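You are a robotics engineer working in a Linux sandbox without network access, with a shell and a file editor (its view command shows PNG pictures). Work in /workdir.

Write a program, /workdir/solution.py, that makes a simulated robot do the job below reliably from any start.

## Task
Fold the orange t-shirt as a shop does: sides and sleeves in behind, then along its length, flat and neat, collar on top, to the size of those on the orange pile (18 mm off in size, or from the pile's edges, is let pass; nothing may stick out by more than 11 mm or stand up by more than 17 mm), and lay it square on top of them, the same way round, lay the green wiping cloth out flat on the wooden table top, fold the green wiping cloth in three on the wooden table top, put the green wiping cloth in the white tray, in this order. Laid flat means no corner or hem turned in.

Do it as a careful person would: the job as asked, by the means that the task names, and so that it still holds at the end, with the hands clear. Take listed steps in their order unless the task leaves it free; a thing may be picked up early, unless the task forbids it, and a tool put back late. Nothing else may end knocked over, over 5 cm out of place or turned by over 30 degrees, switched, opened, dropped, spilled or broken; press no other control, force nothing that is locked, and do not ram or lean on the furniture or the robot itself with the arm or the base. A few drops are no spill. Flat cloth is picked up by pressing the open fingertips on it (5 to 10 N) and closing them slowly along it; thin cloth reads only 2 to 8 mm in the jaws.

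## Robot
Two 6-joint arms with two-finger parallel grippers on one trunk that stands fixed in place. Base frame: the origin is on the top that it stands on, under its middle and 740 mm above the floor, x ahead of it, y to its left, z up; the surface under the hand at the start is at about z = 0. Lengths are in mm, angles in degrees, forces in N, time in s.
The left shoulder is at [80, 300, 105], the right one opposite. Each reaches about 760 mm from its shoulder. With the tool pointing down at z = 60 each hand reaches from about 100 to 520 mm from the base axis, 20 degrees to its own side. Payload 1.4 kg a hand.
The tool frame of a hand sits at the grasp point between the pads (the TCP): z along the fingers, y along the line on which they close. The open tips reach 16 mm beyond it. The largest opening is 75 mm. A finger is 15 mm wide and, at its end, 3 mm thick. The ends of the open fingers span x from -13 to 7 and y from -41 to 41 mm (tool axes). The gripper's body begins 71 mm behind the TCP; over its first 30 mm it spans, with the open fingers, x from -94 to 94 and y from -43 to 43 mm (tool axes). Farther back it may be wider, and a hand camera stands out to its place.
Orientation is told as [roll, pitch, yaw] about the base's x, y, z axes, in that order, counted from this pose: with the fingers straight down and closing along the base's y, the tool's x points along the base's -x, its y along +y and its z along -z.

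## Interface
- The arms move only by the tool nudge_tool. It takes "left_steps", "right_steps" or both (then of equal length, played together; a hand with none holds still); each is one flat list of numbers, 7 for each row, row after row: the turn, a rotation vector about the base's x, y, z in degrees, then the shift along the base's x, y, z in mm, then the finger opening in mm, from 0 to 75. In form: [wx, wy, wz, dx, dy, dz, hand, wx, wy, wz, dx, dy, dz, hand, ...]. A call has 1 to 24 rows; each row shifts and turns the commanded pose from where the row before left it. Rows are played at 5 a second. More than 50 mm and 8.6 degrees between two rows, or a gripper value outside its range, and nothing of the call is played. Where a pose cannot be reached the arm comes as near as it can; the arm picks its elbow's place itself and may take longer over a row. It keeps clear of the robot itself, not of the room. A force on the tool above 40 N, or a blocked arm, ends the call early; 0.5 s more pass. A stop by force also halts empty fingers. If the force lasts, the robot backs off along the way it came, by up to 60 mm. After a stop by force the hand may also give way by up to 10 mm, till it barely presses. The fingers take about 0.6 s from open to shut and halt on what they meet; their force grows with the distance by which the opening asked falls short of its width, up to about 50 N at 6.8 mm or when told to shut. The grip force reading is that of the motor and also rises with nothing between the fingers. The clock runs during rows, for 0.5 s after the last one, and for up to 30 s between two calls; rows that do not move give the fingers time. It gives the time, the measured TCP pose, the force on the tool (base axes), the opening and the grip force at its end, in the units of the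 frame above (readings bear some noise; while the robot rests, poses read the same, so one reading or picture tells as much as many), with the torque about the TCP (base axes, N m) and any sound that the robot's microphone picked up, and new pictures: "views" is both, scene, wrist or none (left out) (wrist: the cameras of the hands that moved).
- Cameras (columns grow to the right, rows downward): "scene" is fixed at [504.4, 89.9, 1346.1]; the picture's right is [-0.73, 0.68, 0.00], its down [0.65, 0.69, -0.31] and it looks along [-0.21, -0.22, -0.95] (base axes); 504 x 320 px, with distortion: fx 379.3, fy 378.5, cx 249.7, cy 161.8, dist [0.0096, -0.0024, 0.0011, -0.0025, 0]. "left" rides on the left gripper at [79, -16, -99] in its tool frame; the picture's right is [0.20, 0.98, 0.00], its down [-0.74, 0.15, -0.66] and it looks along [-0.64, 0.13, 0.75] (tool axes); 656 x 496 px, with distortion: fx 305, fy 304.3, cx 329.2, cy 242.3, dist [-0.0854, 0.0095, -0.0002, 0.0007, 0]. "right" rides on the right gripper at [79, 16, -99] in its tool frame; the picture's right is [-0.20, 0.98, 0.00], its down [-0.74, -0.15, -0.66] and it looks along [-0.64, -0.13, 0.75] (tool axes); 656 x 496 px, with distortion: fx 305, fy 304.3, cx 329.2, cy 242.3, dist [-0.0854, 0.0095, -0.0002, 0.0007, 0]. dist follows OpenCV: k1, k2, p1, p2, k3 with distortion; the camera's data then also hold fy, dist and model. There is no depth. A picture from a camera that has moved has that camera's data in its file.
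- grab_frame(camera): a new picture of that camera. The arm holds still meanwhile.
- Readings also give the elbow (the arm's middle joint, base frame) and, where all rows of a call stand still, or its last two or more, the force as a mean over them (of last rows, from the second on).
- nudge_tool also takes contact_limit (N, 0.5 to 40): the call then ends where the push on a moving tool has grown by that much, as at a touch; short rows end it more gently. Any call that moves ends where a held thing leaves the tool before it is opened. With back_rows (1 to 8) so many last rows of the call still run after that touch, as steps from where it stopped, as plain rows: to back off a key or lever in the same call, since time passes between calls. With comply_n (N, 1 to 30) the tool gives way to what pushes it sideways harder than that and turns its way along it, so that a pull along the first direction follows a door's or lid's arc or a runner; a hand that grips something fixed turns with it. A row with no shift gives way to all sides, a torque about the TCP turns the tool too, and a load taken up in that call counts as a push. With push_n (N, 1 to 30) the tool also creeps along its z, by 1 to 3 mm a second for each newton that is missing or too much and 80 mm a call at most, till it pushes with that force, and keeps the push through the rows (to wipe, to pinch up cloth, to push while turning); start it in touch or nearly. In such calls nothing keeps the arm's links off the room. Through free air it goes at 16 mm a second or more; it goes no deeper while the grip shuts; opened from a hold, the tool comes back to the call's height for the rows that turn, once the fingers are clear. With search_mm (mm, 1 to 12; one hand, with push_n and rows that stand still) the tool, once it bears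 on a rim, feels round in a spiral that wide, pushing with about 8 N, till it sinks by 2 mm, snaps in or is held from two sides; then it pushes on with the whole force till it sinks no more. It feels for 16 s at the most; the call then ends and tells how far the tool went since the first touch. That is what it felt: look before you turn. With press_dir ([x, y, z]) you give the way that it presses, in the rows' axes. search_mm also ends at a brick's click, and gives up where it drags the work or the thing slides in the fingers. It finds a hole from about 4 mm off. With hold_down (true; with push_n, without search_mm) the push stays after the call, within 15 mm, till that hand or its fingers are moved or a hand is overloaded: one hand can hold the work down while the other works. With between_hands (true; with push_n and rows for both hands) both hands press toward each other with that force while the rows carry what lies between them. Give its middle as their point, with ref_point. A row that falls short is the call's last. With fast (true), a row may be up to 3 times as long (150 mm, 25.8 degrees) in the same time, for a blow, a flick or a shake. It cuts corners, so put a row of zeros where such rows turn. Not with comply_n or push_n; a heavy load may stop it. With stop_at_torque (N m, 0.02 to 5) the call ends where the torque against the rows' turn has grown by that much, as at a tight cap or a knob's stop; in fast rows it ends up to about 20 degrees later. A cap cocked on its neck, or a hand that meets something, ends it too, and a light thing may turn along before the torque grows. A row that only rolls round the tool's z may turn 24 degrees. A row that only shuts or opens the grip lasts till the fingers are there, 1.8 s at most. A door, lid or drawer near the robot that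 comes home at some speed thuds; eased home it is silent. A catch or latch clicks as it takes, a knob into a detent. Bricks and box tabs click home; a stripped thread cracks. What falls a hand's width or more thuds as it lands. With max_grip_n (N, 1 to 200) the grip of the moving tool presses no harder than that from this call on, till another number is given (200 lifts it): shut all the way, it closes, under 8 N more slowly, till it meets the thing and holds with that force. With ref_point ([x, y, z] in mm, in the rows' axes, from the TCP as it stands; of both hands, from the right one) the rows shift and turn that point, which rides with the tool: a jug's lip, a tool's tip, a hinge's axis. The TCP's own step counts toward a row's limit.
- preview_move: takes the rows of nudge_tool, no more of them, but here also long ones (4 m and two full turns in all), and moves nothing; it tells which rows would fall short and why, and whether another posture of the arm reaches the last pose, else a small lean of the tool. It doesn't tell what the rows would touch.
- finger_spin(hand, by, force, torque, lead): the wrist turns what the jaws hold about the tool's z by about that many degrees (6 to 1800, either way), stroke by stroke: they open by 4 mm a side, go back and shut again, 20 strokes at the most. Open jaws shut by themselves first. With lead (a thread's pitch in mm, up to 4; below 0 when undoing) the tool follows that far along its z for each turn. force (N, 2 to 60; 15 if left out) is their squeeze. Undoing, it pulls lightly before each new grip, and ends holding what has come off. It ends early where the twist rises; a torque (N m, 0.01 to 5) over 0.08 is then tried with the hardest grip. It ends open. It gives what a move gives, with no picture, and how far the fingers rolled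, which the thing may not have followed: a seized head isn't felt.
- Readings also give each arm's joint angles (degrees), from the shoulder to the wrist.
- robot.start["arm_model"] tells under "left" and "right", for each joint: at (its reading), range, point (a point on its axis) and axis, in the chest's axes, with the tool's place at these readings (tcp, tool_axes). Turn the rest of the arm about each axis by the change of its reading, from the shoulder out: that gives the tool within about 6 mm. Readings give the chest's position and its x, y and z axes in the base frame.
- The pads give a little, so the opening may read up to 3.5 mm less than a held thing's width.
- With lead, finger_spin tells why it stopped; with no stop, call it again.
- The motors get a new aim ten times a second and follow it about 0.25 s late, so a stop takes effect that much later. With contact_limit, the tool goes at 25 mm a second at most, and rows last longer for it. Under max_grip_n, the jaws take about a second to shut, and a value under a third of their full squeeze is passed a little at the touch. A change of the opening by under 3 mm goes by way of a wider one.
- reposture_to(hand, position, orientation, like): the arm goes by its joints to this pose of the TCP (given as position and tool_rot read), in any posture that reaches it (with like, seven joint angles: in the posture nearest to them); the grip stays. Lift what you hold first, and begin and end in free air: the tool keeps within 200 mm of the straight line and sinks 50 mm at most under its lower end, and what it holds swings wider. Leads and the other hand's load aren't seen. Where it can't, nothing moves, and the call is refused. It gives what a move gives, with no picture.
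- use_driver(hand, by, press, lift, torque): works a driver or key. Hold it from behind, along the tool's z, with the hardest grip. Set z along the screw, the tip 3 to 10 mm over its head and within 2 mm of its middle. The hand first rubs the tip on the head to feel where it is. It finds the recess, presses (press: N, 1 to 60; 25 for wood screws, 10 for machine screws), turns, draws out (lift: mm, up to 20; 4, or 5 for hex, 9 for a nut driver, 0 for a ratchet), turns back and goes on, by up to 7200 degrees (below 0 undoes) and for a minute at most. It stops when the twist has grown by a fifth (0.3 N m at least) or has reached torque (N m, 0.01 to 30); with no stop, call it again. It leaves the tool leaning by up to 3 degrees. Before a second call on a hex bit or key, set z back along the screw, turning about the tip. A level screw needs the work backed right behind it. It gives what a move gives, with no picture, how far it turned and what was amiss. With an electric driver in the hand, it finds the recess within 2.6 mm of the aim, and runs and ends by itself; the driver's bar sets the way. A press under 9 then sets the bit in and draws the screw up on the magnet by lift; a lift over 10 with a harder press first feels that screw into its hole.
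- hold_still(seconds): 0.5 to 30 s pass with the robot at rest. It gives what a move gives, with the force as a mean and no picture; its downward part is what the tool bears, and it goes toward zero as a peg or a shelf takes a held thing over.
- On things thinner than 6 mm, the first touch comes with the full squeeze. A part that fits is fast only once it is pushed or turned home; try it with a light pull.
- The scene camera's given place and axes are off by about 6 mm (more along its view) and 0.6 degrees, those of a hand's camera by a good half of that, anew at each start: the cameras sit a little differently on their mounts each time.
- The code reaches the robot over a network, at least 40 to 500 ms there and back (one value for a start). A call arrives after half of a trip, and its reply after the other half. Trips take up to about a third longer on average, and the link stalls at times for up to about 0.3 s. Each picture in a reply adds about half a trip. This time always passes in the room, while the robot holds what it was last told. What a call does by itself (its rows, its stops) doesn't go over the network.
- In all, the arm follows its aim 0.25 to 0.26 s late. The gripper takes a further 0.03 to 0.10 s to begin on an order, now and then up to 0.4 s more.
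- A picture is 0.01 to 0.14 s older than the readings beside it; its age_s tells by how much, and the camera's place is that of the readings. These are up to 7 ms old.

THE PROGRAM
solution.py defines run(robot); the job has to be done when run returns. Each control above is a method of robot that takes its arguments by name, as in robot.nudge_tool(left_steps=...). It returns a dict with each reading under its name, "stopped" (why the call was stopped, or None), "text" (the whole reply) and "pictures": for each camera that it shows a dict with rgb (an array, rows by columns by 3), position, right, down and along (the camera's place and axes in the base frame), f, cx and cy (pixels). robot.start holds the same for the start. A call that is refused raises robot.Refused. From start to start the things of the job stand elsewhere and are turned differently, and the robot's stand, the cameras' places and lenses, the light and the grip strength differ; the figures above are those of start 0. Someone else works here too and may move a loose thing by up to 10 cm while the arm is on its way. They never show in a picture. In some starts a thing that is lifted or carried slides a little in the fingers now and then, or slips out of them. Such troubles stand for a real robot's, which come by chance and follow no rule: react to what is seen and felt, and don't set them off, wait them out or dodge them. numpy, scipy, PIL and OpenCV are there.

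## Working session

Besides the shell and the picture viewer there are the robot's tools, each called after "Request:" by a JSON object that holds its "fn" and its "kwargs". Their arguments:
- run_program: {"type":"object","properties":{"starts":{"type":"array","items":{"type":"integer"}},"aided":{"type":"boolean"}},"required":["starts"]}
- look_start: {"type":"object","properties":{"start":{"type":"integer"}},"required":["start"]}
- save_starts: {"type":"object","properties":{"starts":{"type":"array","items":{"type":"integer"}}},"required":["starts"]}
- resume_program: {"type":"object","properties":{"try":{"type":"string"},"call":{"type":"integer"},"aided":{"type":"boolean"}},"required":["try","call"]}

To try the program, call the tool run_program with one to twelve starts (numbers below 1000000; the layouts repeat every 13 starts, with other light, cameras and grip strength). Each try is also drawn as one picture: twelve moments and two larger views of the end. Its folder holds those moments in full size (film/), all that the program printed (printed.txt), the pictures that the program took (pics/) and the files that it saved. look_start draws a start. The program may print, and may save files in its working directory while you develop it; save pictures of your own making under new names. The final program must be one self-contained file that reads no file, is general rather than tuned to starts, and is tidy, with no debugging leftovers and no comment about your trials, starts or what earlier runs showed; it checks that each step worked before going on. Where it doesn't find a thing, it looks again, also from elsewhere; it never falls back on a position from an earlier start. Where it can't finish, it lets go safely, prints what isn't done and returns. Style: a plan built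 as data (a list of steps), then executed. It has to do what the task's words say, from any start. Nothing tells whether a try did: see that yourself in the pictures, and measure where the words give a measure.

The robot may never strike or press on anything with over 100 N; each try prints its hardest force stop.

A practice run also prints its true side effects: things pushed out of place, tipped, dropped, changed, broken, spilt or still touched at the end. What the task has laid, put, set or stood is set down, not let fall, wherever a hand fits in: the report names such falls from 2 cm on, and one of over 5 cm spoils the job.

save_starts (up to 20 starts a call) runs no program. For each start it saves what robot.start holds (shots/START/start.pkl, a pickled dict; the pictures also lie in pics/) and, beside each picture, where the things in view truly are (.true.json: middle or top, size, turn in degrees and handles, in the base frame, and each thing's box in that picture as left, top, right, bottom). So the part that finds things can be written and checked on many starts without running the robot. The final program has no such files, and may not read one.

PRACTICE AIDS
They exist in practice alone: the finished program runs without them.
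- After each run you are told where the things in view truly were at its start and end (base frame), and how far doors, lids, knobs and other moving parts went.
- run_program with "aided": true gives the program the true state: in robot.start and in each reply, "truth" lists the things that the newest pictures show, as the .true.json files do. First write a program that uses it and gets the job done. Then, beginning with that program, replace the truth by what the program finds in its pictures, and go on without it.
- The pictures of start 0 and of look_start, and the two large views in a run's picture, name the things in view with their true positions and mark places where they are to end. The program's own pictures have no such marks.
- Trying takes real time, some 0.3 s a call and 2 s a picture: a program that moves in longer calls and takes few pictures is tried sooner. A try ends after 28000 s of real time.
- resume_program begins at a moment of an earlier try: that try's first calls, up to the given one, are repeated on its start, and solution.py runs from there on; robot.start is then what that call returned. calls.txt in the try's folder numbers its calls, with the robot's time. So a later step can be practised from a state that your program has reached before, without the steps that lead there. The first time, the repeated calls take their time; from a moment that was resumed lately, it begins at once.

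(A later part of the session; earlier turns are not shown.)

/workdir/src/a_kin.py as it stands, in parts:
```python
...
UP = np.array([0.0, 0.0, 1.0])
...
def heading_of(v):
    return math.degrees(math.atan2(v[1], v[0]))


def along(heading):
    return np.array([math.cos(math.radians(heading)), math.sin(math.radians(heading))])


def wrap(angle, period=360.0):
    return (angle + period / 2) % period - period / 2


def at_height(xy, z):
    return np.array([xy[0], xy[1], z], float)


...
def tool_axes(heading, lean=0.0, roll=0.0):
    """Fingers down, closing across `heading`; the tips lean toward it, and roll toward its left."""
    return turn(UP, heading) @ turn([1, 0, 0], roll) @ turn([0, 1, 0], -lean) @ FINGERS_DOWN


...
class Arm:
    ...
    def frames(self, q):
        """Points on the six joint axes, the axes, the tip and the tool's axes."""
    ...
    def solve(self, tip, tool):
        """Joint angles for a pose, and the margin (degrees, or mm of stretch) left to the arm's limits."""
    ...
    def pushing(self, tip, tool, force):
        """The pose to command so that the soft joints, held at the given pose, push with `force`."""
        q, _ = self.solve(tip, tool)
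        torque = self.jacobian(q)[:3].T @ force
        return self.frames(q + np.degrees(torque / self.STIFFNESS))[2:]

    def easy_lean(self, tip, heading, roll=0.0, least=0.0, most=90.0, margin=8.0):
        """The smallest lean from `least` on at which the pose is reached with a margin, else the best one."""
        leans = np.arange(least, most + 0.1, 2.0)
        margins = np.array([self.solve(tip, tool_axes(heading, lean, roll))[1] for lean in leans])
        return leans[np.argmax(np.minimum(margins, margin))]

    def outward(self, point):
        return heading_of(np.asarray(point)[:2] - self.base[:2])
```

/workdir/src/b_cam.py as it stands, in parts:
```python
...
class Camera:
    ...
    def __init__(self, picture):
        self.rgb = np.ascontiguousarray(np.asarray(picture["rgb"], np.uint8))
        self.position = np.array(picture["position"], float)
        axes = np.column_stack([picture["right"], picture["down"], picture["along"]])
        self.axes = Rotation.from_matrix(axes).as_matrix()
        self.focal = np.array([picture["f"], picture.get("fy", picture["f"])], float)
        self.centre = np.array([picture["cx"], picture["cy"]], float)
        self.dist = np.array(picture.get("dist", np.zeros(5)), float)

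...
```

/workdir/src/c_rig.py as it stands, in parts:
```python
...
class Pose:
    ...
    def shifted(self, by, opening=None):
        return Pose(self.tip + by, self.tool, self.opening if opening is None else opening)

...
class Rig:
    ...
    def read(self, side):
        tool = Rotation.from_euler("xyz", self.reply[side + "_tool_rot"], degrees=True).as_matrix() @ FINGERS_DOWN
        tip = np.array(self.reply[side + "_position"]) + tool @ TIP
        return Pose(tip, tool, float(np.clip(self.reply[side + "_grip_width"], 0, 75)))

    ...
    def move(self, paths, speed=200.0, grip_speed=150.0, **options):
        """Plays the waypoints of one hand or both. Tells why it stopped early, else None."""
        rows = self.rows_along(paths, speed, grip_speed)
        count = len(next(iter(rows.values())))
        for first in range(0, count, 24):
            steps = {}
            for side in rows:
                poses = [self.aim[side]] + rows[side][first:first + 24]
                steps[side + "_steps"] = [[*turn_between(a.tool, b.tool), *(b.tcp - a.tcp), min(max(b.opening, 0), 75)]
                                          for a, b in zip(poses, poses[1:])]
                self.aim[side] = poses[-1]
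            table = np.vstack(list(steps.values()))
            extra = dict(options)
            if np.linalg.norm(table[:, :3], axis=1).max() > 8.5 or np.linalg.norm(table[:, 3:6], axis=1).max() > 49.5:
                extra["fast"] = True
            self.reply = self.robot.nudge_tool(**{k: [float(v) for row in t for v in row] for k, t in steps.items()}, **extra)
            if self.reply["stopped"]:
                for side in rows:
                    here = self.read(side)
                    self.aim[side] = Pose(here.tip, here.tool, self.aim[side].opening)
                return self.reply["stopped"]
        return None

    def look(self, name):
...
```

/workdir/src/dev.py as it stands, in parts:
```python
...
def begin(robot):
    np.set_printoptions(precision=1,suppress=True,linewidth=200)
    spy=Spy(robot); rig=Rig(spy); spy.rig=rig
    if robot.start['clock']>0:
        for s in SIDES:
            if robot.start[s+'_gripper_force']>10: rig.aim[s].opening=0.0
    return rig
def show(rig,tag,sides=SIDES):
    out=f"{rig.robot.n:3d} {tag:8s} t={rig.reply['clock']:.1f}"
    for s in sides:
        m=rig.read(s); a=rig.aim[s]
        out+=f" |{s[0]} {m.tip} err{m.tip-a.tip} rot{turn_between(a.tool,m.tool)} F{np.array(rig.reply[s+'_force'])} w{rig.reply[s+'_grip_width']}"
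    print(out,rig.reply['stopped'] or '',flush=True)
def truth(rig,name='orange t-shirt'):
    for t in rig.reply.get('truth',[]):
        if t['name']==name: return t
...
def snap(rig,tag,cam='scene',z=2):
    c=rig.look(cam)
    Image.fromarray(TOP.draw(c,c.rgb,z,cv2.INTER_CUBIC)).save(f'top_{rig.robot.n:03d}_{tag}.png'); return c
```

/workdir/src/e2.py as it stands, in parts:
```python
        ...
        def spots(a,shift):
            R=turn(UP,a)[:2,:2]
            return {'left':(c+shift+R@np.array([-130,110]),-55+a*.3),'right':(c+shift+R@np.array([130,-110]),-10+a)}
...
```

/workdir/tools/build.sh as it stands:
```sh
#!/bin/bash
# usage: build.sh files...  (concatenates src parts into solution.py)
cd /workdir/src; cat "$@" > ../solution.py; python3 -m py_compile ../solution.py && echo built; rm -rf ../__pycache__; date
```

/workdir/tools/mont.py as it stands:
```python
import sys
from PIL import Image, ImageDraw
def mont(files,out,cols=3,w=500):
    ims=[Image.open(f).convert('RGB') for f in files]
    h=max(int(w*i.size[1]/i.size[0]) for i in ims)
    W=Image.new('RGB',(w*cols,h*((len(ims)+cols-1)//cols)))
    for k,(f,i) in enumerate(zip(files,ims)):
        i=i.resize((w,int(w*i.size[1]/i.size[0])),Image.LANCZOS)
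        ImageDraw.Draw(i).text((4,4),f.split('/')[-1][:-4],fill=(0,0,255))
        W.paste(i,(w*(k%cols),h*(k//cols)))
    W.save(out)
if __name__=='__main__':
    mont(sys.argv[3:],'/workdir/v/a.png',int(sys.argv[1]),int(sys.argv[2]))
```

Request:
{"fn": "run_program", "kwargs": {"starts": [3,1], "aided": true}}

```text
start 3: the program ran to its end; ended at 50 s after 26 calls; force stops 0; side effects: none; picture: runs/004_start3/film.png
truly, at the start (base frame, mm): orange t-shirt middle [391.0, -249.0, 2.0], its own corners (two of the hem, then the upper outer ends) [[651.0, -67.0, 2.0], [651.0, -431.0, 3.0], [264.0, -524.0, 3.0], [264.0, 26.0, 3.0]], the middle of its top edge [167.0, -249.0, 2.0], 100% lying open; green wiping cloth middle [98.0, -620.0, 20.0], its own corners [[127.0, -715.0, 5.0], [67.0, -678.0, 1.0], [-25.0, -602.0, 4.0], [180.0, -660.0, 1.0]], 23% lying open; wooden table top top [290.0, -159.0, 0.0], turned 90.0 degrees; wiper tray top [240.0, 226.0, 4.0], turned 90.0 degrees; white tray middle [240.0, 226.0, 13.0], turned 90.0 degrees; folded orange t-shirt middle [515.0, 91.0, 31.0], turned 91.0 degrees; folded orange t-shirt middle [518.0, 99.0, 10.0], turned 89.0 degrees
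truly, at the end (base frame, mm): orange t-shirt middle [392.0, -233.0, 3.0], its own corners (two of the hem, then the upper outer ends) [[639.0, -50.0, 2.0], [659.0, -387.0, 2.0], [276.0, -511.0, 2.0], [266.0, 21.0, 12.0]], the middle of its top edge [171.0, -239.0, 2.0], 100% lying open; green wiping cloth middle [98.0, -620.0, 20.0], its own corners [[127.0, -715.0, 5.0], [67.0, -678.0, 1.0], [-25.0, -602.0, 4.0], [180.0, -660.0, 1.0]], 23% lying open; wooden table top top [290.0, -159.0, 0.0], turned 90.0 degrees; white tray middle [240.0, 226.0, 13.0], turned 90.0 degrees; folded orange t-shirt middle [515.0, 91.0, 31.0], turned 91.0 degrees; folded orange t-shirt middle [518.0, 99.0, 10.0], turned 89.0 degrees
[318.9 306.9  -6. ] rot[ 20.3 -22.6  43.1] F[-1.8 -0.2  6.6] w30.1 
 11 near     t=25.3 |r [ 583.6 -191.8   17.5] err[307.6 307.2   6.5] rot[ 21.7 -20.1  42.7] F[ 0.8 -1.7 12.1] w29.9 
 12 press    t=26.6 |r [ 583.9 -188.7   10.4] err[308.3 306.6  16.9] rot[ 22.  -21.9  42.2] F[-1.4 -1.8 15.1] w30.1 
 13 shut     t=29.7 |r [ 591.4 -187.2    7.5] err[315.7 308.1  14. ] rot[ 22.7 -23.7  42.2] F[-0.4 -2.6 12. ] w0.0 
 14 lift     t=30.7 |r [ 590.2 -188.4    8.3] err[314.2 310.6  -9.7] rot[ 22.9 -21.8  42.8] F[-4.2 -0.5  3.7] w0.0 
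 15 arc      t=31.9 |r [ 578.9 -183.9   15.6] err[302.9  30.1   7.6] rot[ 22.6 -18.   42.7] F[-1.6 -1.  -0.1] w0.0 
 16 release  t=33.4 |r [ 574.3 -184.1   17.2] err[298.3  29.9 -50.8] rot[ 22.5 -17.   42.7] F[0.5 0.5 0. ] w30.0 
 18 above    t=34.8 |r [ 568.9 -185.1    5.5] err[-64.1 227.9 -34.5] rot[12.  12.8 51.6] F[-0.5 -0.2 -1.5] w30.0 
 19 near     t=35.6 |r [ 584.9 -182.8   24.9] err[-48.1 230.2  13.9] rot[11.3  5.9 51.7] F[-1.5 -1.3  6.3] w29.9 
 20 press    t=37.0 |r [ 576.  -183.2   10. ] err[-33.6 225.5  41.9] rot[16.   1.1 50.3] F[ 0.1 -3.9 17.7] w29.8 
 21 shut     t=44.5 |r [ 577.8 -182.4    6.8] err[-31.8 226.3  38.7] rot[17.2  0.5 50.1] F[ 0.9 -2.3 14.7] w2.1 
 22 lift     t=45.5 |r [ 583.6 -183.6   16.3] err[-49.4 229.4  -1.7] rot[13.2  6.4 51.2] F[-1.2 -0.4  2.9] w2.1 
 23 arc      t=46.7 |r [ 577.1 -180.8   12.5] err[-55.9 119.2   4.5] rot[12.8  6.8 46.5] F[-0.6 -1.6  0.5] w2.1 
 24 release  t=48.0 |r [ 571.3 -180.4   10.2] err[-61.7 119.6 -57.8] rot[13.   8.4 46.6] F[ 0.3  0.7 -0.5] w30.3 
 25 park     t=49.4 |l [284.9 101.9 134.3] err[  24.9 -228.1  -65.7] rot[  5.   25.3 -30. ] F[-1.3  0.7 -1. ] w29.6 |r [ 513.3 -215.5   43.6] err[ 393.3  344.5 -156.4] rot[ 14.4 -12.2 114.7] F[3.9 0.  0. ] w30.3 
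{'name': 'orange t-shirt', 'centre': [392.0, -233.0, 3.0], 'corners': [[256.0, 10.0, 12.0], [276.0, -511.0, 2.0], [659.0, -387.0, 2.0], [639.0, -50.0, 2.0]], 'top_z': 23.0, 'own_corners': [[639.0, -50.0, 2.0], [659.0, -387.0, 2.0], [276.0, -511.0, 2.0], [266.0, 21.0, 12.0]], 'lies_open': 1.0, 'neck': [171.0, -239.0, 2.0]}
[('nudg', 4.3), ('nudg', 7.0), ('nudg', 13.2), ('nudg', 128.4), ('nudg', 16.3), ('nudg', 17.4), ('nudg', 15.3), ('nudg', 3.3), ('grab', 1.8), ('nudg', 8.3), ('nudg', 8.1), ('nudg', 10.1), ('nudg', 24.1), ('nudg', 9.9), ('nudg', 9.6), ('nudg', 11.9), ('grab', 2.6), ('nudg', 7.4), ('nudg', 7.7), ('nudg', 10.6), ('nudg', 54.7), ('nudg', 11.5), ('nudg', 10.2), ('nudg', 9.9), ('nudg', 9.0), ('grab', 1.5)]

start 1: the program ran to its end; ended at 11 s after 7 calls; force stops 0; side effects: none; picture: runs/004_start1/film.png
truly, at the start (base frame, mm): orange t-shirt middle [441.0, -249.0, 2.0], its own corners (two of the hem, then the upper outer ends) [[701.0, -67.0, 2.0], [701.0, -431.0, 3.0], [314.0, -524.0, 3.0], [314.0, 26.0, 3.0]], the middle of its top edge [217.0, -249.0, 2.0], 100% lying open; green wiping cloth middle [142.0, -624.0, 16.0], its own corners [[146.0, -738.0, 1.0], [97.0, -679.0, 1.0], [15.0, -573.0, 1.0], [222.0, -669.0, 1.0]], 29% lying open; wooden table top top [340.0, -159.0, 0.0], turned 90.0 degrees; wiper tray top [258.0, 216.0, 4.0], turned -89.0 degrees; white tray middle [258.0, 216.0, 13.0], turned -89.0 degrees; folded orange t-shirt middle [523.0, 164.0, 31.0], turned 100.0 degrees; folded orange t-shirt middle [520.0, 165.0, 10.0], turned 97.0 degrees
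truly, at the end (base frame, mm): orange t-shirt middle [405.0, -277.0, 4.0], its own corners (two of the hem, then the upper outer ends) [[700.0, -216.0, 2.0], [550.0, -548.0, 3.0], [247.0, -490.0, 1.0], [385.0, 24.0, 1.0]], the middle of its top edge [210.0, -203.0, 2.0], 97% lying open; green wiping cloth middle [142.0, -624.0, 16.0], its own corners [[146.0, -738.0, 1.0], [97.0, -679.0, 1.0], [15.0, -573.0, 1.0], [222.0, -669.0, 1.0]], 29% lying open; wooden table top top [340.0, -159.0, 0.0], turned 90.0 degrees; wiper tray top [258.0, 216.0, 4.0], turned -89.0 degrees; white tray middle [258.0, 216.0, 13.0], turned -89.0 degrees; folded orange t-shirt middle [523.0, 164.0, 31.0], turned 100.0 degrees; folded orange t-shirt middle [520.0, 165.0, 10.0], turned 97.0 degrees
  1 above    t=2.3 |l [ 313.6 -143.6   53.4] err[ 2.6 -4.6  3.4] rot[-1.  -0.3  0.5] F[-2.8  4.8 -0.8] w75.1 |r [ 569.6 -357.9   52.2] err[-1.4  1.1  2.2] rot[ 0.1 -0.2  0.7] F[-5.7  0.9 -2.4] w75.1 
  2 press    t=3.7 |l [ 311.8 -142.4   12.7] err[ 3.7 -8.7 24.6] rot[-3.  -1.3  0.2] F[ 1.6 -1.7  8.9] w75.0 |r [ 568.2 -358.     3.8] err[ 4.4  0.1 16.4] rot[-0.3 -1.9  0.5] F[ 0.4 -0.1  4.4] w75.1 
  3 slide    t=5.5 |l [ 315.5 -138.4   11.9] err[ -5.1 -19.6  23.6] rot[-4.9 -0.8 -0.1] F[ 0.  -4.4  7.6] w75.1 |r [ 526.1 -396.     2.5] err[11.   7.6 12.4] rot[ 0.6 -2.5  0.9] F[4.6 0.9 5.9] w75.1 
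{'name': 'orange t-shirt', 'centre': [424.0, -265.0, 2.0], 'corners': [[280.0, -519.0, 2.0], [644.0, -487.0, 2.0], [705.0, -128.0, 2.0], [334.0, 25.0, 3.0]], 'top_z': 16.0, 'own_corners': [[705.0, -128.0, 2.0], [644.0, -487.0, 2.0], [280.0, -519.0, 2.0], [334.0, 25.0, 3.0]], 'lies_open': 1.0, 'neck': [208.0, -237.0, 2.0]}
  4 slide    t=7.5 |l [ 334.5 -128.6   10.8] err[ -5.5 -14.8  22.7] rot[-3.8 -0.7 -0.5] F[-3.6  1.8  4.4] w75.1 |r [ 466.5 -434.     2.7] err[ 9.4  5.8 10.7] rot[ 0.8 -1.7  1.2] F[3.2 0.3 6.7] w75.0 
{'name': 'orange t-shirt', 'centre': [407.0, -279.0, 4.0], 'corners': [[227.0, -429.0, 1.0], [557.0, -549.0, 2.0], [700.0, -213.0, 2.0], [379.0, 25.0, 3.0]], 'top_z': 39.0, 'own_corners': [[700.0, -213.0, 2.0], [557.0, -549.0, 2.0], [256.0, -498.0, 2.0], [379.0, 25.0, 3.0]], 'lies_open': 0.97, 'neck': [213.0, -211.0, 2.0]}
  6 park     t=11.1 |l [262.8 330.1 156. ] err[  2.8   0.1 -44. ] rot[ 0.3 -0.5  0.1] F[ 1.3 -1.1  0.8] w75.1 |r [ 118.  -562.9  162.1] err[ -2.   -2.9 -37.9] rot[-0.4  0.1 -0.2] F[ 0.1 -0.2  0.4] w75.1 
[('nudg', 2.9), ('nudg', 12.8), ('nudg', 21.5), ('nudg', 19.0), ('nudg', 8.3), ('nudg', 9.4), ('grab', 1.2)]
```

```bash
cd /workdir; head -9 runs/004_start3/printed.txt | cut -c1-330; ls -l --time-style=full-iso runs/004_start*/{solution.py,printed.txt} | cut -c30-; python3 tools/mont.py 3 500 runs/004_start3/film/0[1-6]* runs/004_start1/film/{03,05,07}* runs/004_start1/film/11*  runs/004_start1/top*png
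```

```text
  1 above    t=1.8 |l [276.    1.5  41.8] err[0.  0.5 1.8] rot[-0.3  0.   0.1] F[-2.1  2.9 -0.4] w30.1 |r [627.3 -91.   42.8] err[-5.7 -6.   2.8] rot[ 0.2  0.7 -0.4] F[-4.8 -1.4  0.1] w29.9 
  2 near     t=2.7 |l [278.1  -3.3  17.3] err[ 2.1 -4.3  6.3] rot[-0.7 -0.3 -0.1] F[ 0.1 -0.2 -0.5] w30.1 |r [629.9 -87.1  19.4] err[-3.1 -2.1  8.4] rot[ 0.2 -0.2 -0.3] F[-4.9 -1.6 -0.4] w29.9 
  3 press    t=4.1 |l [277.7  -1.5   4.7] err[ 1.5 -6.  15. ] rot[-1.7 -0.2  0. ] F[ 0.7 -1.6  6.3] w30.1 |r [630.7 -85.9  10.8] err[23.9  8.6 48.9] rot[ 2.9 -7.4 -0.2] F[-1.1 -1.6  9.9] w29.9 
  4 shut     t=15.9 |l [276.9  -1.2   4.8] err[ 0.7 -5.7 15.1] rot[-1.8 -0.4  0. ] F[ 0.8 -0.4  6.8] w1.9 |r [631.4 -85.9  11.1] err[24.6  8.6 49.1] rot[ 2.9 -7.5 -0.2] F[-0.4  0.1  7.5] w2.3 
  5 lift     t=17.2 |l [274.7   1.9  12. ] err[-1.3  0.9 -6. ] rot[ 0.4  0.6 -0.1] F[ 0.3  0.1 -1.2] w1.9 |r [633.  -86.5  18.3] err[ 0.  -1.5  0.3] rot[-0.1  0.2 -0.3] F[4.7 2.1 0.9] w2.3 
  6 arc      t=18.8 |l [277.2 -35.8  75.5] err[  1.2 248.2  67.5] rot[21.2 28.5 22.9] F[-1.4  0.9 -1.6] w1.9 |r [ 632.6 -103.6   41.4] err[-0.4 94.4 33.4] rot[ 1.1 -7.4  7.8] F[4.4 1.7 0. ] w2.3 
  7 release  t=20.6 |l [276.3 -36.   91.6] err[  0.3 248.   23.6] rot[21.8 28.5 22.8] F[-1.2  1.3 -1.3] w29.6 |r [ 634.  -104.3   74.6] err[ 1.  93.7  6.6] rot[ 1.5 -9.   7.5] F[-3.9 -0.9 -1.2] w30.2 
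  8 park     t=22.0 |l [285.3 107.7 132.7] err[  25.3 -222.3  -67.3] rot[  4.8  25.7 -28.2] F[ 1.  -1.6  1.6] w29.6 |r [ 476.6 -241.   130.8] err[356.6 319.  -69.2] rot[ -9.1 -12.7  66.1] F[0.8 0.  0.3] w30.2 
{'name': 'orange t-shirt', 'centre': [393.0, -241.0, 3.0], 'corners': [[268.0, 21.0, 13.0], [264.0, -514.0, 2.0], [652.0, -422.0, 2.0], [651.0, -71.0, 2.0]], 'top_z': 23.0, 'own_corners': [[651.0, -71.0, 2.0], [652.0, -422.0, 2.0], [264.0, -514.0, 2.0], [268.0, 21.0, 13.0]], 'lies_open': 1.0, 'neck': [170.0, -239.0, 2.0]}
2 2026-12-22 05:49:39.754098006 +0000 runs/004_start1/printed.txt
1 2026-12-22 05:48:23.294647048 +0000 runs/004_start1/solution.py
2 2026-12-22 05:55:33.890114936 +0000 runs/004_start3/printed.txt
1 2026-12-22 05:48:37.902016804 +0000 runs/004_start3/solution.py
```

View /workdir/v/a.png

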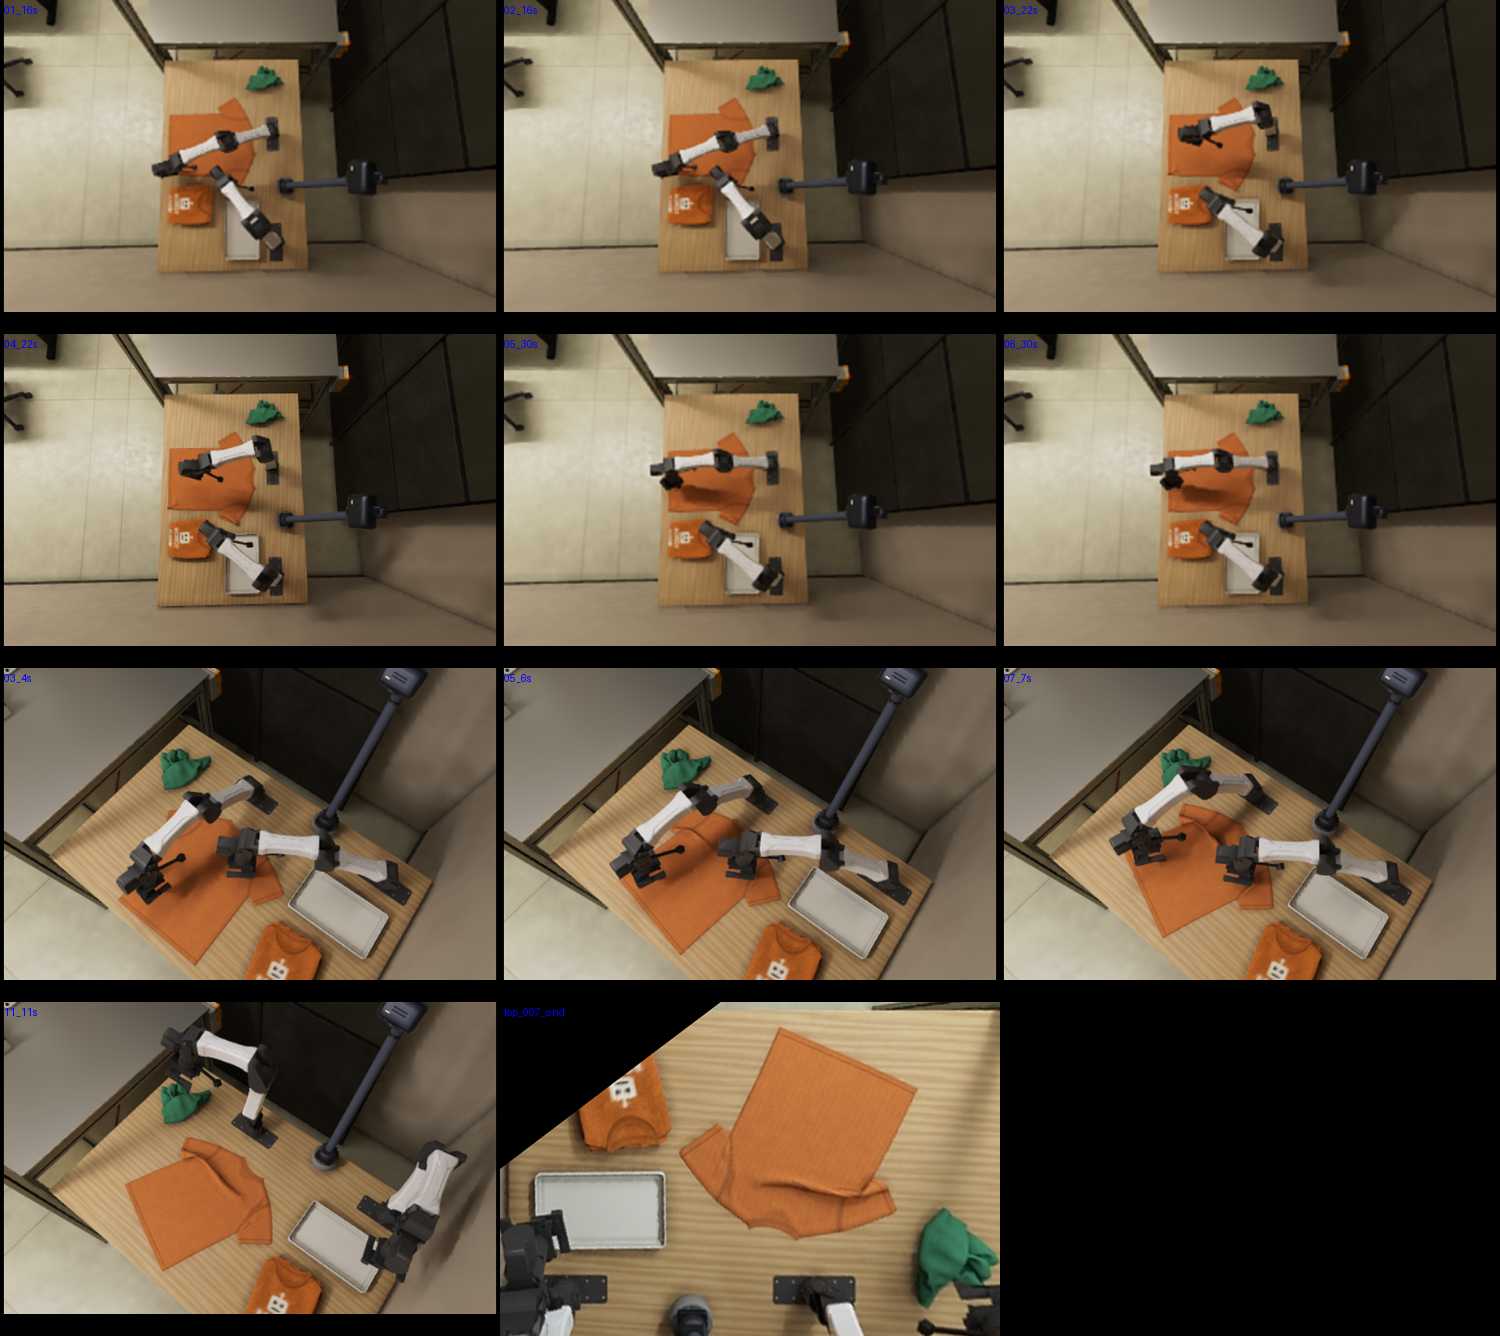

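```bash
cd /workdir; cat > tools/txt.py <<'E'
import pickle,sys,re
L=pickle.load(open(sys.argv[1]+'/log.pkl','rb'))
sel=[int(a) for a in sys.argv[2:]]
for e in L:
    if sel and e['n'] not in sel: continue
    lines=[l for l in e['text'].split('\n') if not re.match(r'(left|right)_|clock|chest|(left|right) joints allow|pictures',l)]
    if lines or sel: print(e['n'],e.get('clock'),{k:(len(v)//7 if 'steps' in k else v) for k,v in e['kw'].items()},' / '.join(lines)[:600])
E
python3 tools/txt.py runs/004_start3 3 4 5 6 7 8 10 13 15;  python3 tools/txt.py runs/004_start1
```

```text
3 4.1 {'left_steps': 3, 'right_steps': 3} 
4 15.9 {'left_steps': 6, 'right_steps': 6} 
5 17.2 {'left_steps': 2, 'right_steps': 2, 'views': 'wrist'} 
6 18.8 {'left_steps': 14, 'right_steps': 14, 'views': 'wrist'} left hand out of reach, approached as far as the arm can: row 4 (row 4: the arm would meet the other arm; short by 20.0 mm and 2.0 degrees)
7 20.6 {'left_steps': 4, 'right_steps': 4, 'views': 'wrist'} left hand out of reach, approached as far as the arm can: row 3 (row 3: the arm would meet the other arm; short by 12.0 mm and 0.0 degrees) / right hand out of reach, approached as far as the arm can: row 3 (row 3: the arm would meet the other arm; short by 10.0 mm and 0.0 degrees)
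8 22.0 {'right_steps': 10, 'left_steps': 10, 'fast': True} left hand out of reach, approached as far as the arm can: row 3 (row 3: joint 4 at its end (1 is at the shoulder); short by 42.0 mm and 3.0 degrees)
10 24.4 {'right_steps': 7, 'fast': True} right hand out of reach, approached as far as the arm can: row 6 (row 6: the arm can't take that pose from this posture; short by 23.0 mm and 8.0 degrees)
13 29.7 {'right_steps': 6} 
15 31.9 {'right_steps': 14, 'views': 'wrist'} right hand out of reach, approached as far as the arm can: row 2 (row 2: the arm can't take that pose from this posture; short by 9.0 mm and 0.0 degrees)
5 8.5 {'left_steps': 2, 'right_steps': 2} left hand out of reach, approached as far as the arm can: row 1 (row 1: joint 4 at its end (1 is at the shoulder); short by 7.0 mm and 0.0 degrees)
7 None {'camera': 'scene'} taken
```

Request:
{"fn": "save_starts", "kwargs": {"starts": [20,21,22,23,24,25,26,27,28,29,30,31,32,33,34,35,36,37,38,39]}}

```text
shots/20: start.pkl, pics/000_scene.true.json, pics/000_right.true.json, pics/000_left.true.json
shots/21: start.pkl, pics/000_scene.true.json, pics/000_right.true.json, pics/000_left.true.json
shots/22: start.pkl, pics/000_scene.true.json, pics/000_right.true.json, pics/000_left.true.json
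shots/23: start.pkl, pics/000_scene.true.json, pics/000_right.true.json, pics/000_left.true.json
shots/24: start.pkl, pics/000_scene.true.json, pics/000_right.true.json, pics/000_left.true.json
shots/25: start.pkl, pics/000_scene.true.json, pics/000_right.true.json, pics/000_left.true.json
shots/26: start.pkl, pics/000_scene.true.json, pics/000_right.true.json, pics/000_left.true.json
shots/27: start.pkl, pics/000_scene.true.json, pics/000_right.true.json, pics/000_left.true.json
shots/28: start.pkl, pics/000_scene.true.json, pics/000_right.true.json, pics/000_left.true.json
shots/29: start.pkl, pics/000_scene.true.json, pics/000_right.true.json, pics/000_left.true.json
shots/30: start.pkl, pics/000_scene.true.json, pics/000_right.true.json, pics/000_left.true.json
shots/31: start.pkl, pics/000_scene.true.json, pics/000_right.true.json, pics/000_left.true.json
shots/32: start.pkl, pics/000_scene.true.json, pics/000_right.true.json, pics/000_left.true.json
shots/33: start.pkl, pics/000_scene.true.json, pics/000_right.true.json, pics/000_left.true.json
shots/34: start.pkl, pics/000_scene.true.json, pics/000_right.true.json, pics/000_left.true.json
shots/35: start.pkl, pics/000_scene.true.json, pics/000_right.true.json, pics/000_left.true.json
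shots/36: start.pkl, pics/000_scene.true.json, pics/000_right.true.json, pics/000_left.true.json
shots/37: start.pkl, pics/000_scene.true.json, pics/000_right.true.json, pics/000_left.true.json
shots/38: start.pkl, pics/000_scene.true.json, pics/000_right.true.json, pics/000_left.true.json
shots/39: start.pkl, pics/000_scene.true.json, pics/000_right.true.json, pics/000_left.true.json
```

```bash
cd /workdir; python3 - <<'E'
import re
s=open('src/c_rig.py').read()
s=s.replace('''            if self.reply["stopped"]:
                for side in rows:
                    here = self.read(side)
                    self.aim[side] = Pose(here.tip, here.tool, self.aim[side].opening)
                return self.reply["stopped"]
        return None
''','''            short = [line for line in self.reply["text"].splitlines() if "out of reach" in line]
            if self.reply["stopped"] or short:
                for side in rows:
                    here = self.read(side)
                    self.aim[side] = Pose(here.tip, here.tool, self.aim[side].opening)
                return self.reply["stopped"] or short[0]
        return None

    def pose(self, side, xy, z, heading=None, opening=None, lean=0.0, roll=0.0):
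        """A pose with the fingers as steep as the arm allows, but leaning by at least `lean`."""
        arm, tip = self.arms[side], at_height(xy, z)
        heading = arm.outward(tip) if heading is None else heading
        return Pose(tip, tool_axes(heading, arm.easy_lean(tip, heading, roll, lean), roll), opening)

    def pressing(self, side, pose, newtons):
        return Pose(*self.arms[side].pushing(pose.tip, pose.tool, -newtons * UP), pose.opening)

    def by_joints(self, side, start, goal, count):
        """Waypoints from one pose to another, straight in the joints, which keeps them within reach."""
        arm = self.arms[side]
        q0, q1 = arm.solve(start.tip, start.tool)[0], arm.solve(goal.tip, goal.tool)[0]
        return [Pose(*arm.frames(q0 + (q1 - q0) * (k + 1) / count)[2:], goal.opening) for k in range(count)]

    def travel(self, goals, **options):
        """Free moves from poses above the work to others."""
        count = 1
        for side, goal in goals.items():
            arm, start = self.arms[side], self.aim[side]
            swing = np.abs(arm.solve(goal.tip, goal.tool)[0] - arm.solve(start.tip, start.tool)[0]).max()
            count = max(count, math.ceil(np.linalg.norm(goal.tip - start.tip) / 80), math.ceil(swing / 16))
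        paths = {side: self.by_joints(side, self.aim[side], goal, count) for side, goal in goals.items()}
        return self.move(paths, speed=600, grip_speed=400, **options)
''')
open('src/c_rig.py','w').write(s)
s=open('src/dev.py').read()
s=s.replace("print(out,rig.reply['stopped'] or '',flush=True)","print(out,rig.reply['stopped'] or '',*[l for l in rig.reply['text'].splitlines() if 'out of reach' in l],flush=True)")
s+='''
def which(robot):
    import glob
    p=robot.start['pictures']['scene']['position']
    return int(min(CAMS,key=lambda k:np.linalg.norm(np.array(CAMS[k])-p)))
'''
import pickle
s+='CAMS='+repr({i:pickle.load(open(f'shots/{i}/start.pkl','rb'))['pictures']['scene']['position'].tolist() for i in range(40)})+'\n'
open('src/dev.py','w').write(s)
E
cat > src/e3.py <<'E'

def zc(rig,s,xy): return 2+8*(np.linalg.norm(np.array(xy)-rig.arms[s].base[:2])/600)**2
def pinch(rig,spots,F=6):
    rig.travel({s:rig.pose(s,xy,50,h,w) for s,(xy,h,w) in spots.items()}); show(rig,'above',spots)
    P={s:rig.pose(s,xy,zc(rig,s,xy),h,w) for s,(xy,h,w) in spots.items()}
    rig.move({s:[P[s].shifted(8*UP),P[s],rig.pressing(s,P[s],F*.7)] for s in P},views='wrist'); show(rig,'press',spots)
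    rig.move({s:[rig.pressing(s,P[s],F).shifted(0,0)] for s in P},grip_speed=25,views='wrist'); show(rig,'shut',spots)
    return P
def arc(rig,P,ends,height,roll,n=10,z1=8):
    paths={}
    for s,(xy,h1) in ends.items():
        a=P[s].tip; h0=heading_of(P[s].tool[:,1])-90
        paths[s]=[P[s].shifted(8*UP,0)]
        span=np.linalg.norm(np.array(xy)-a[:2])/2
        for k in range(1,n+1):
            t=k/n; u=(1-math.cos(math.pi*t))/2
            paths[s].append(rig.pose(s,a[:2]+(np.array(xy)-a[:2])*u,a[2]+z1+span*height*math.sin(math.pi*t),h0+wrap(h1-h0)*t,0,roll=roll*t))
    rig.move(paths,speed=200,views='wrist'); show(rig,'arc',ends)
def release(rig,sides,w=30):
    path={}
    for s in sides:
        a=rig.aim[s]; back=-a.tool[:,2]
        path[s]=[a.shifted(2*UP,w),a.shifted(back*25+8*UP,w),a.shifted(back*30+35*UP,w)]
    rig.move(path,grip_speed=75,speed=150,views='wrist'); show(rig,'release',sides)
def park(rig):
    R=rig.arms['right'].base[:2]; L=rig.arms['left'].base[:2]
    rig.travel({'right':rig.pose('right',R+200*along(-75),200),'left':rig.pose('left',L+200*along(0),200)}); show(rig,'park')
def run(robot):
    rig=begin(robot); T=truth(rig); n=which(robot)
    first,height,roll,cuff={3:('s',.6,30,0),9:('h',.6,30,0),16:('s',.6,0,0),22:('s',.35,30,0),29:('s',.85,30,0),35:('s',.6,30,1)}[n]
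    C=np.array(T['own_corners'])[:,:2]; cy=T['neck'][1]
    for sg,hem,tip in ((1,C[0],C[3]),(-1,C[1],C[2])):
        for what in (first,'h' if first=='s' else 's'):
            p=(tip+((40,-50*sg) if cuff else (3,-25*sg))) if what=='s' else hem+(-16,-20*sg)
            h=0 if what=='s' or sg<0 else 12
            q=np.array([p[0],2*(cy+sg*105)-p[1]])
            P=pinch(rig,{'right':(p,h,30)})
            arc(rig,P,{'right':(q,0)},height,roll*sg); release(rig,['right'])
            park(rig); snap(rig,what); print(what,p,q,truth(rig)['own_corners'],truth(rig)['neck'],truth(rig)['top_z'])
    print(round(time.time()-rig.robot.t0))
E
tools/build.sh a_kin.py b_cam.py c_rig.py dev.py e3.py
```

```text
built
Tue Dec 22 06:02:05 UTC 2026
```

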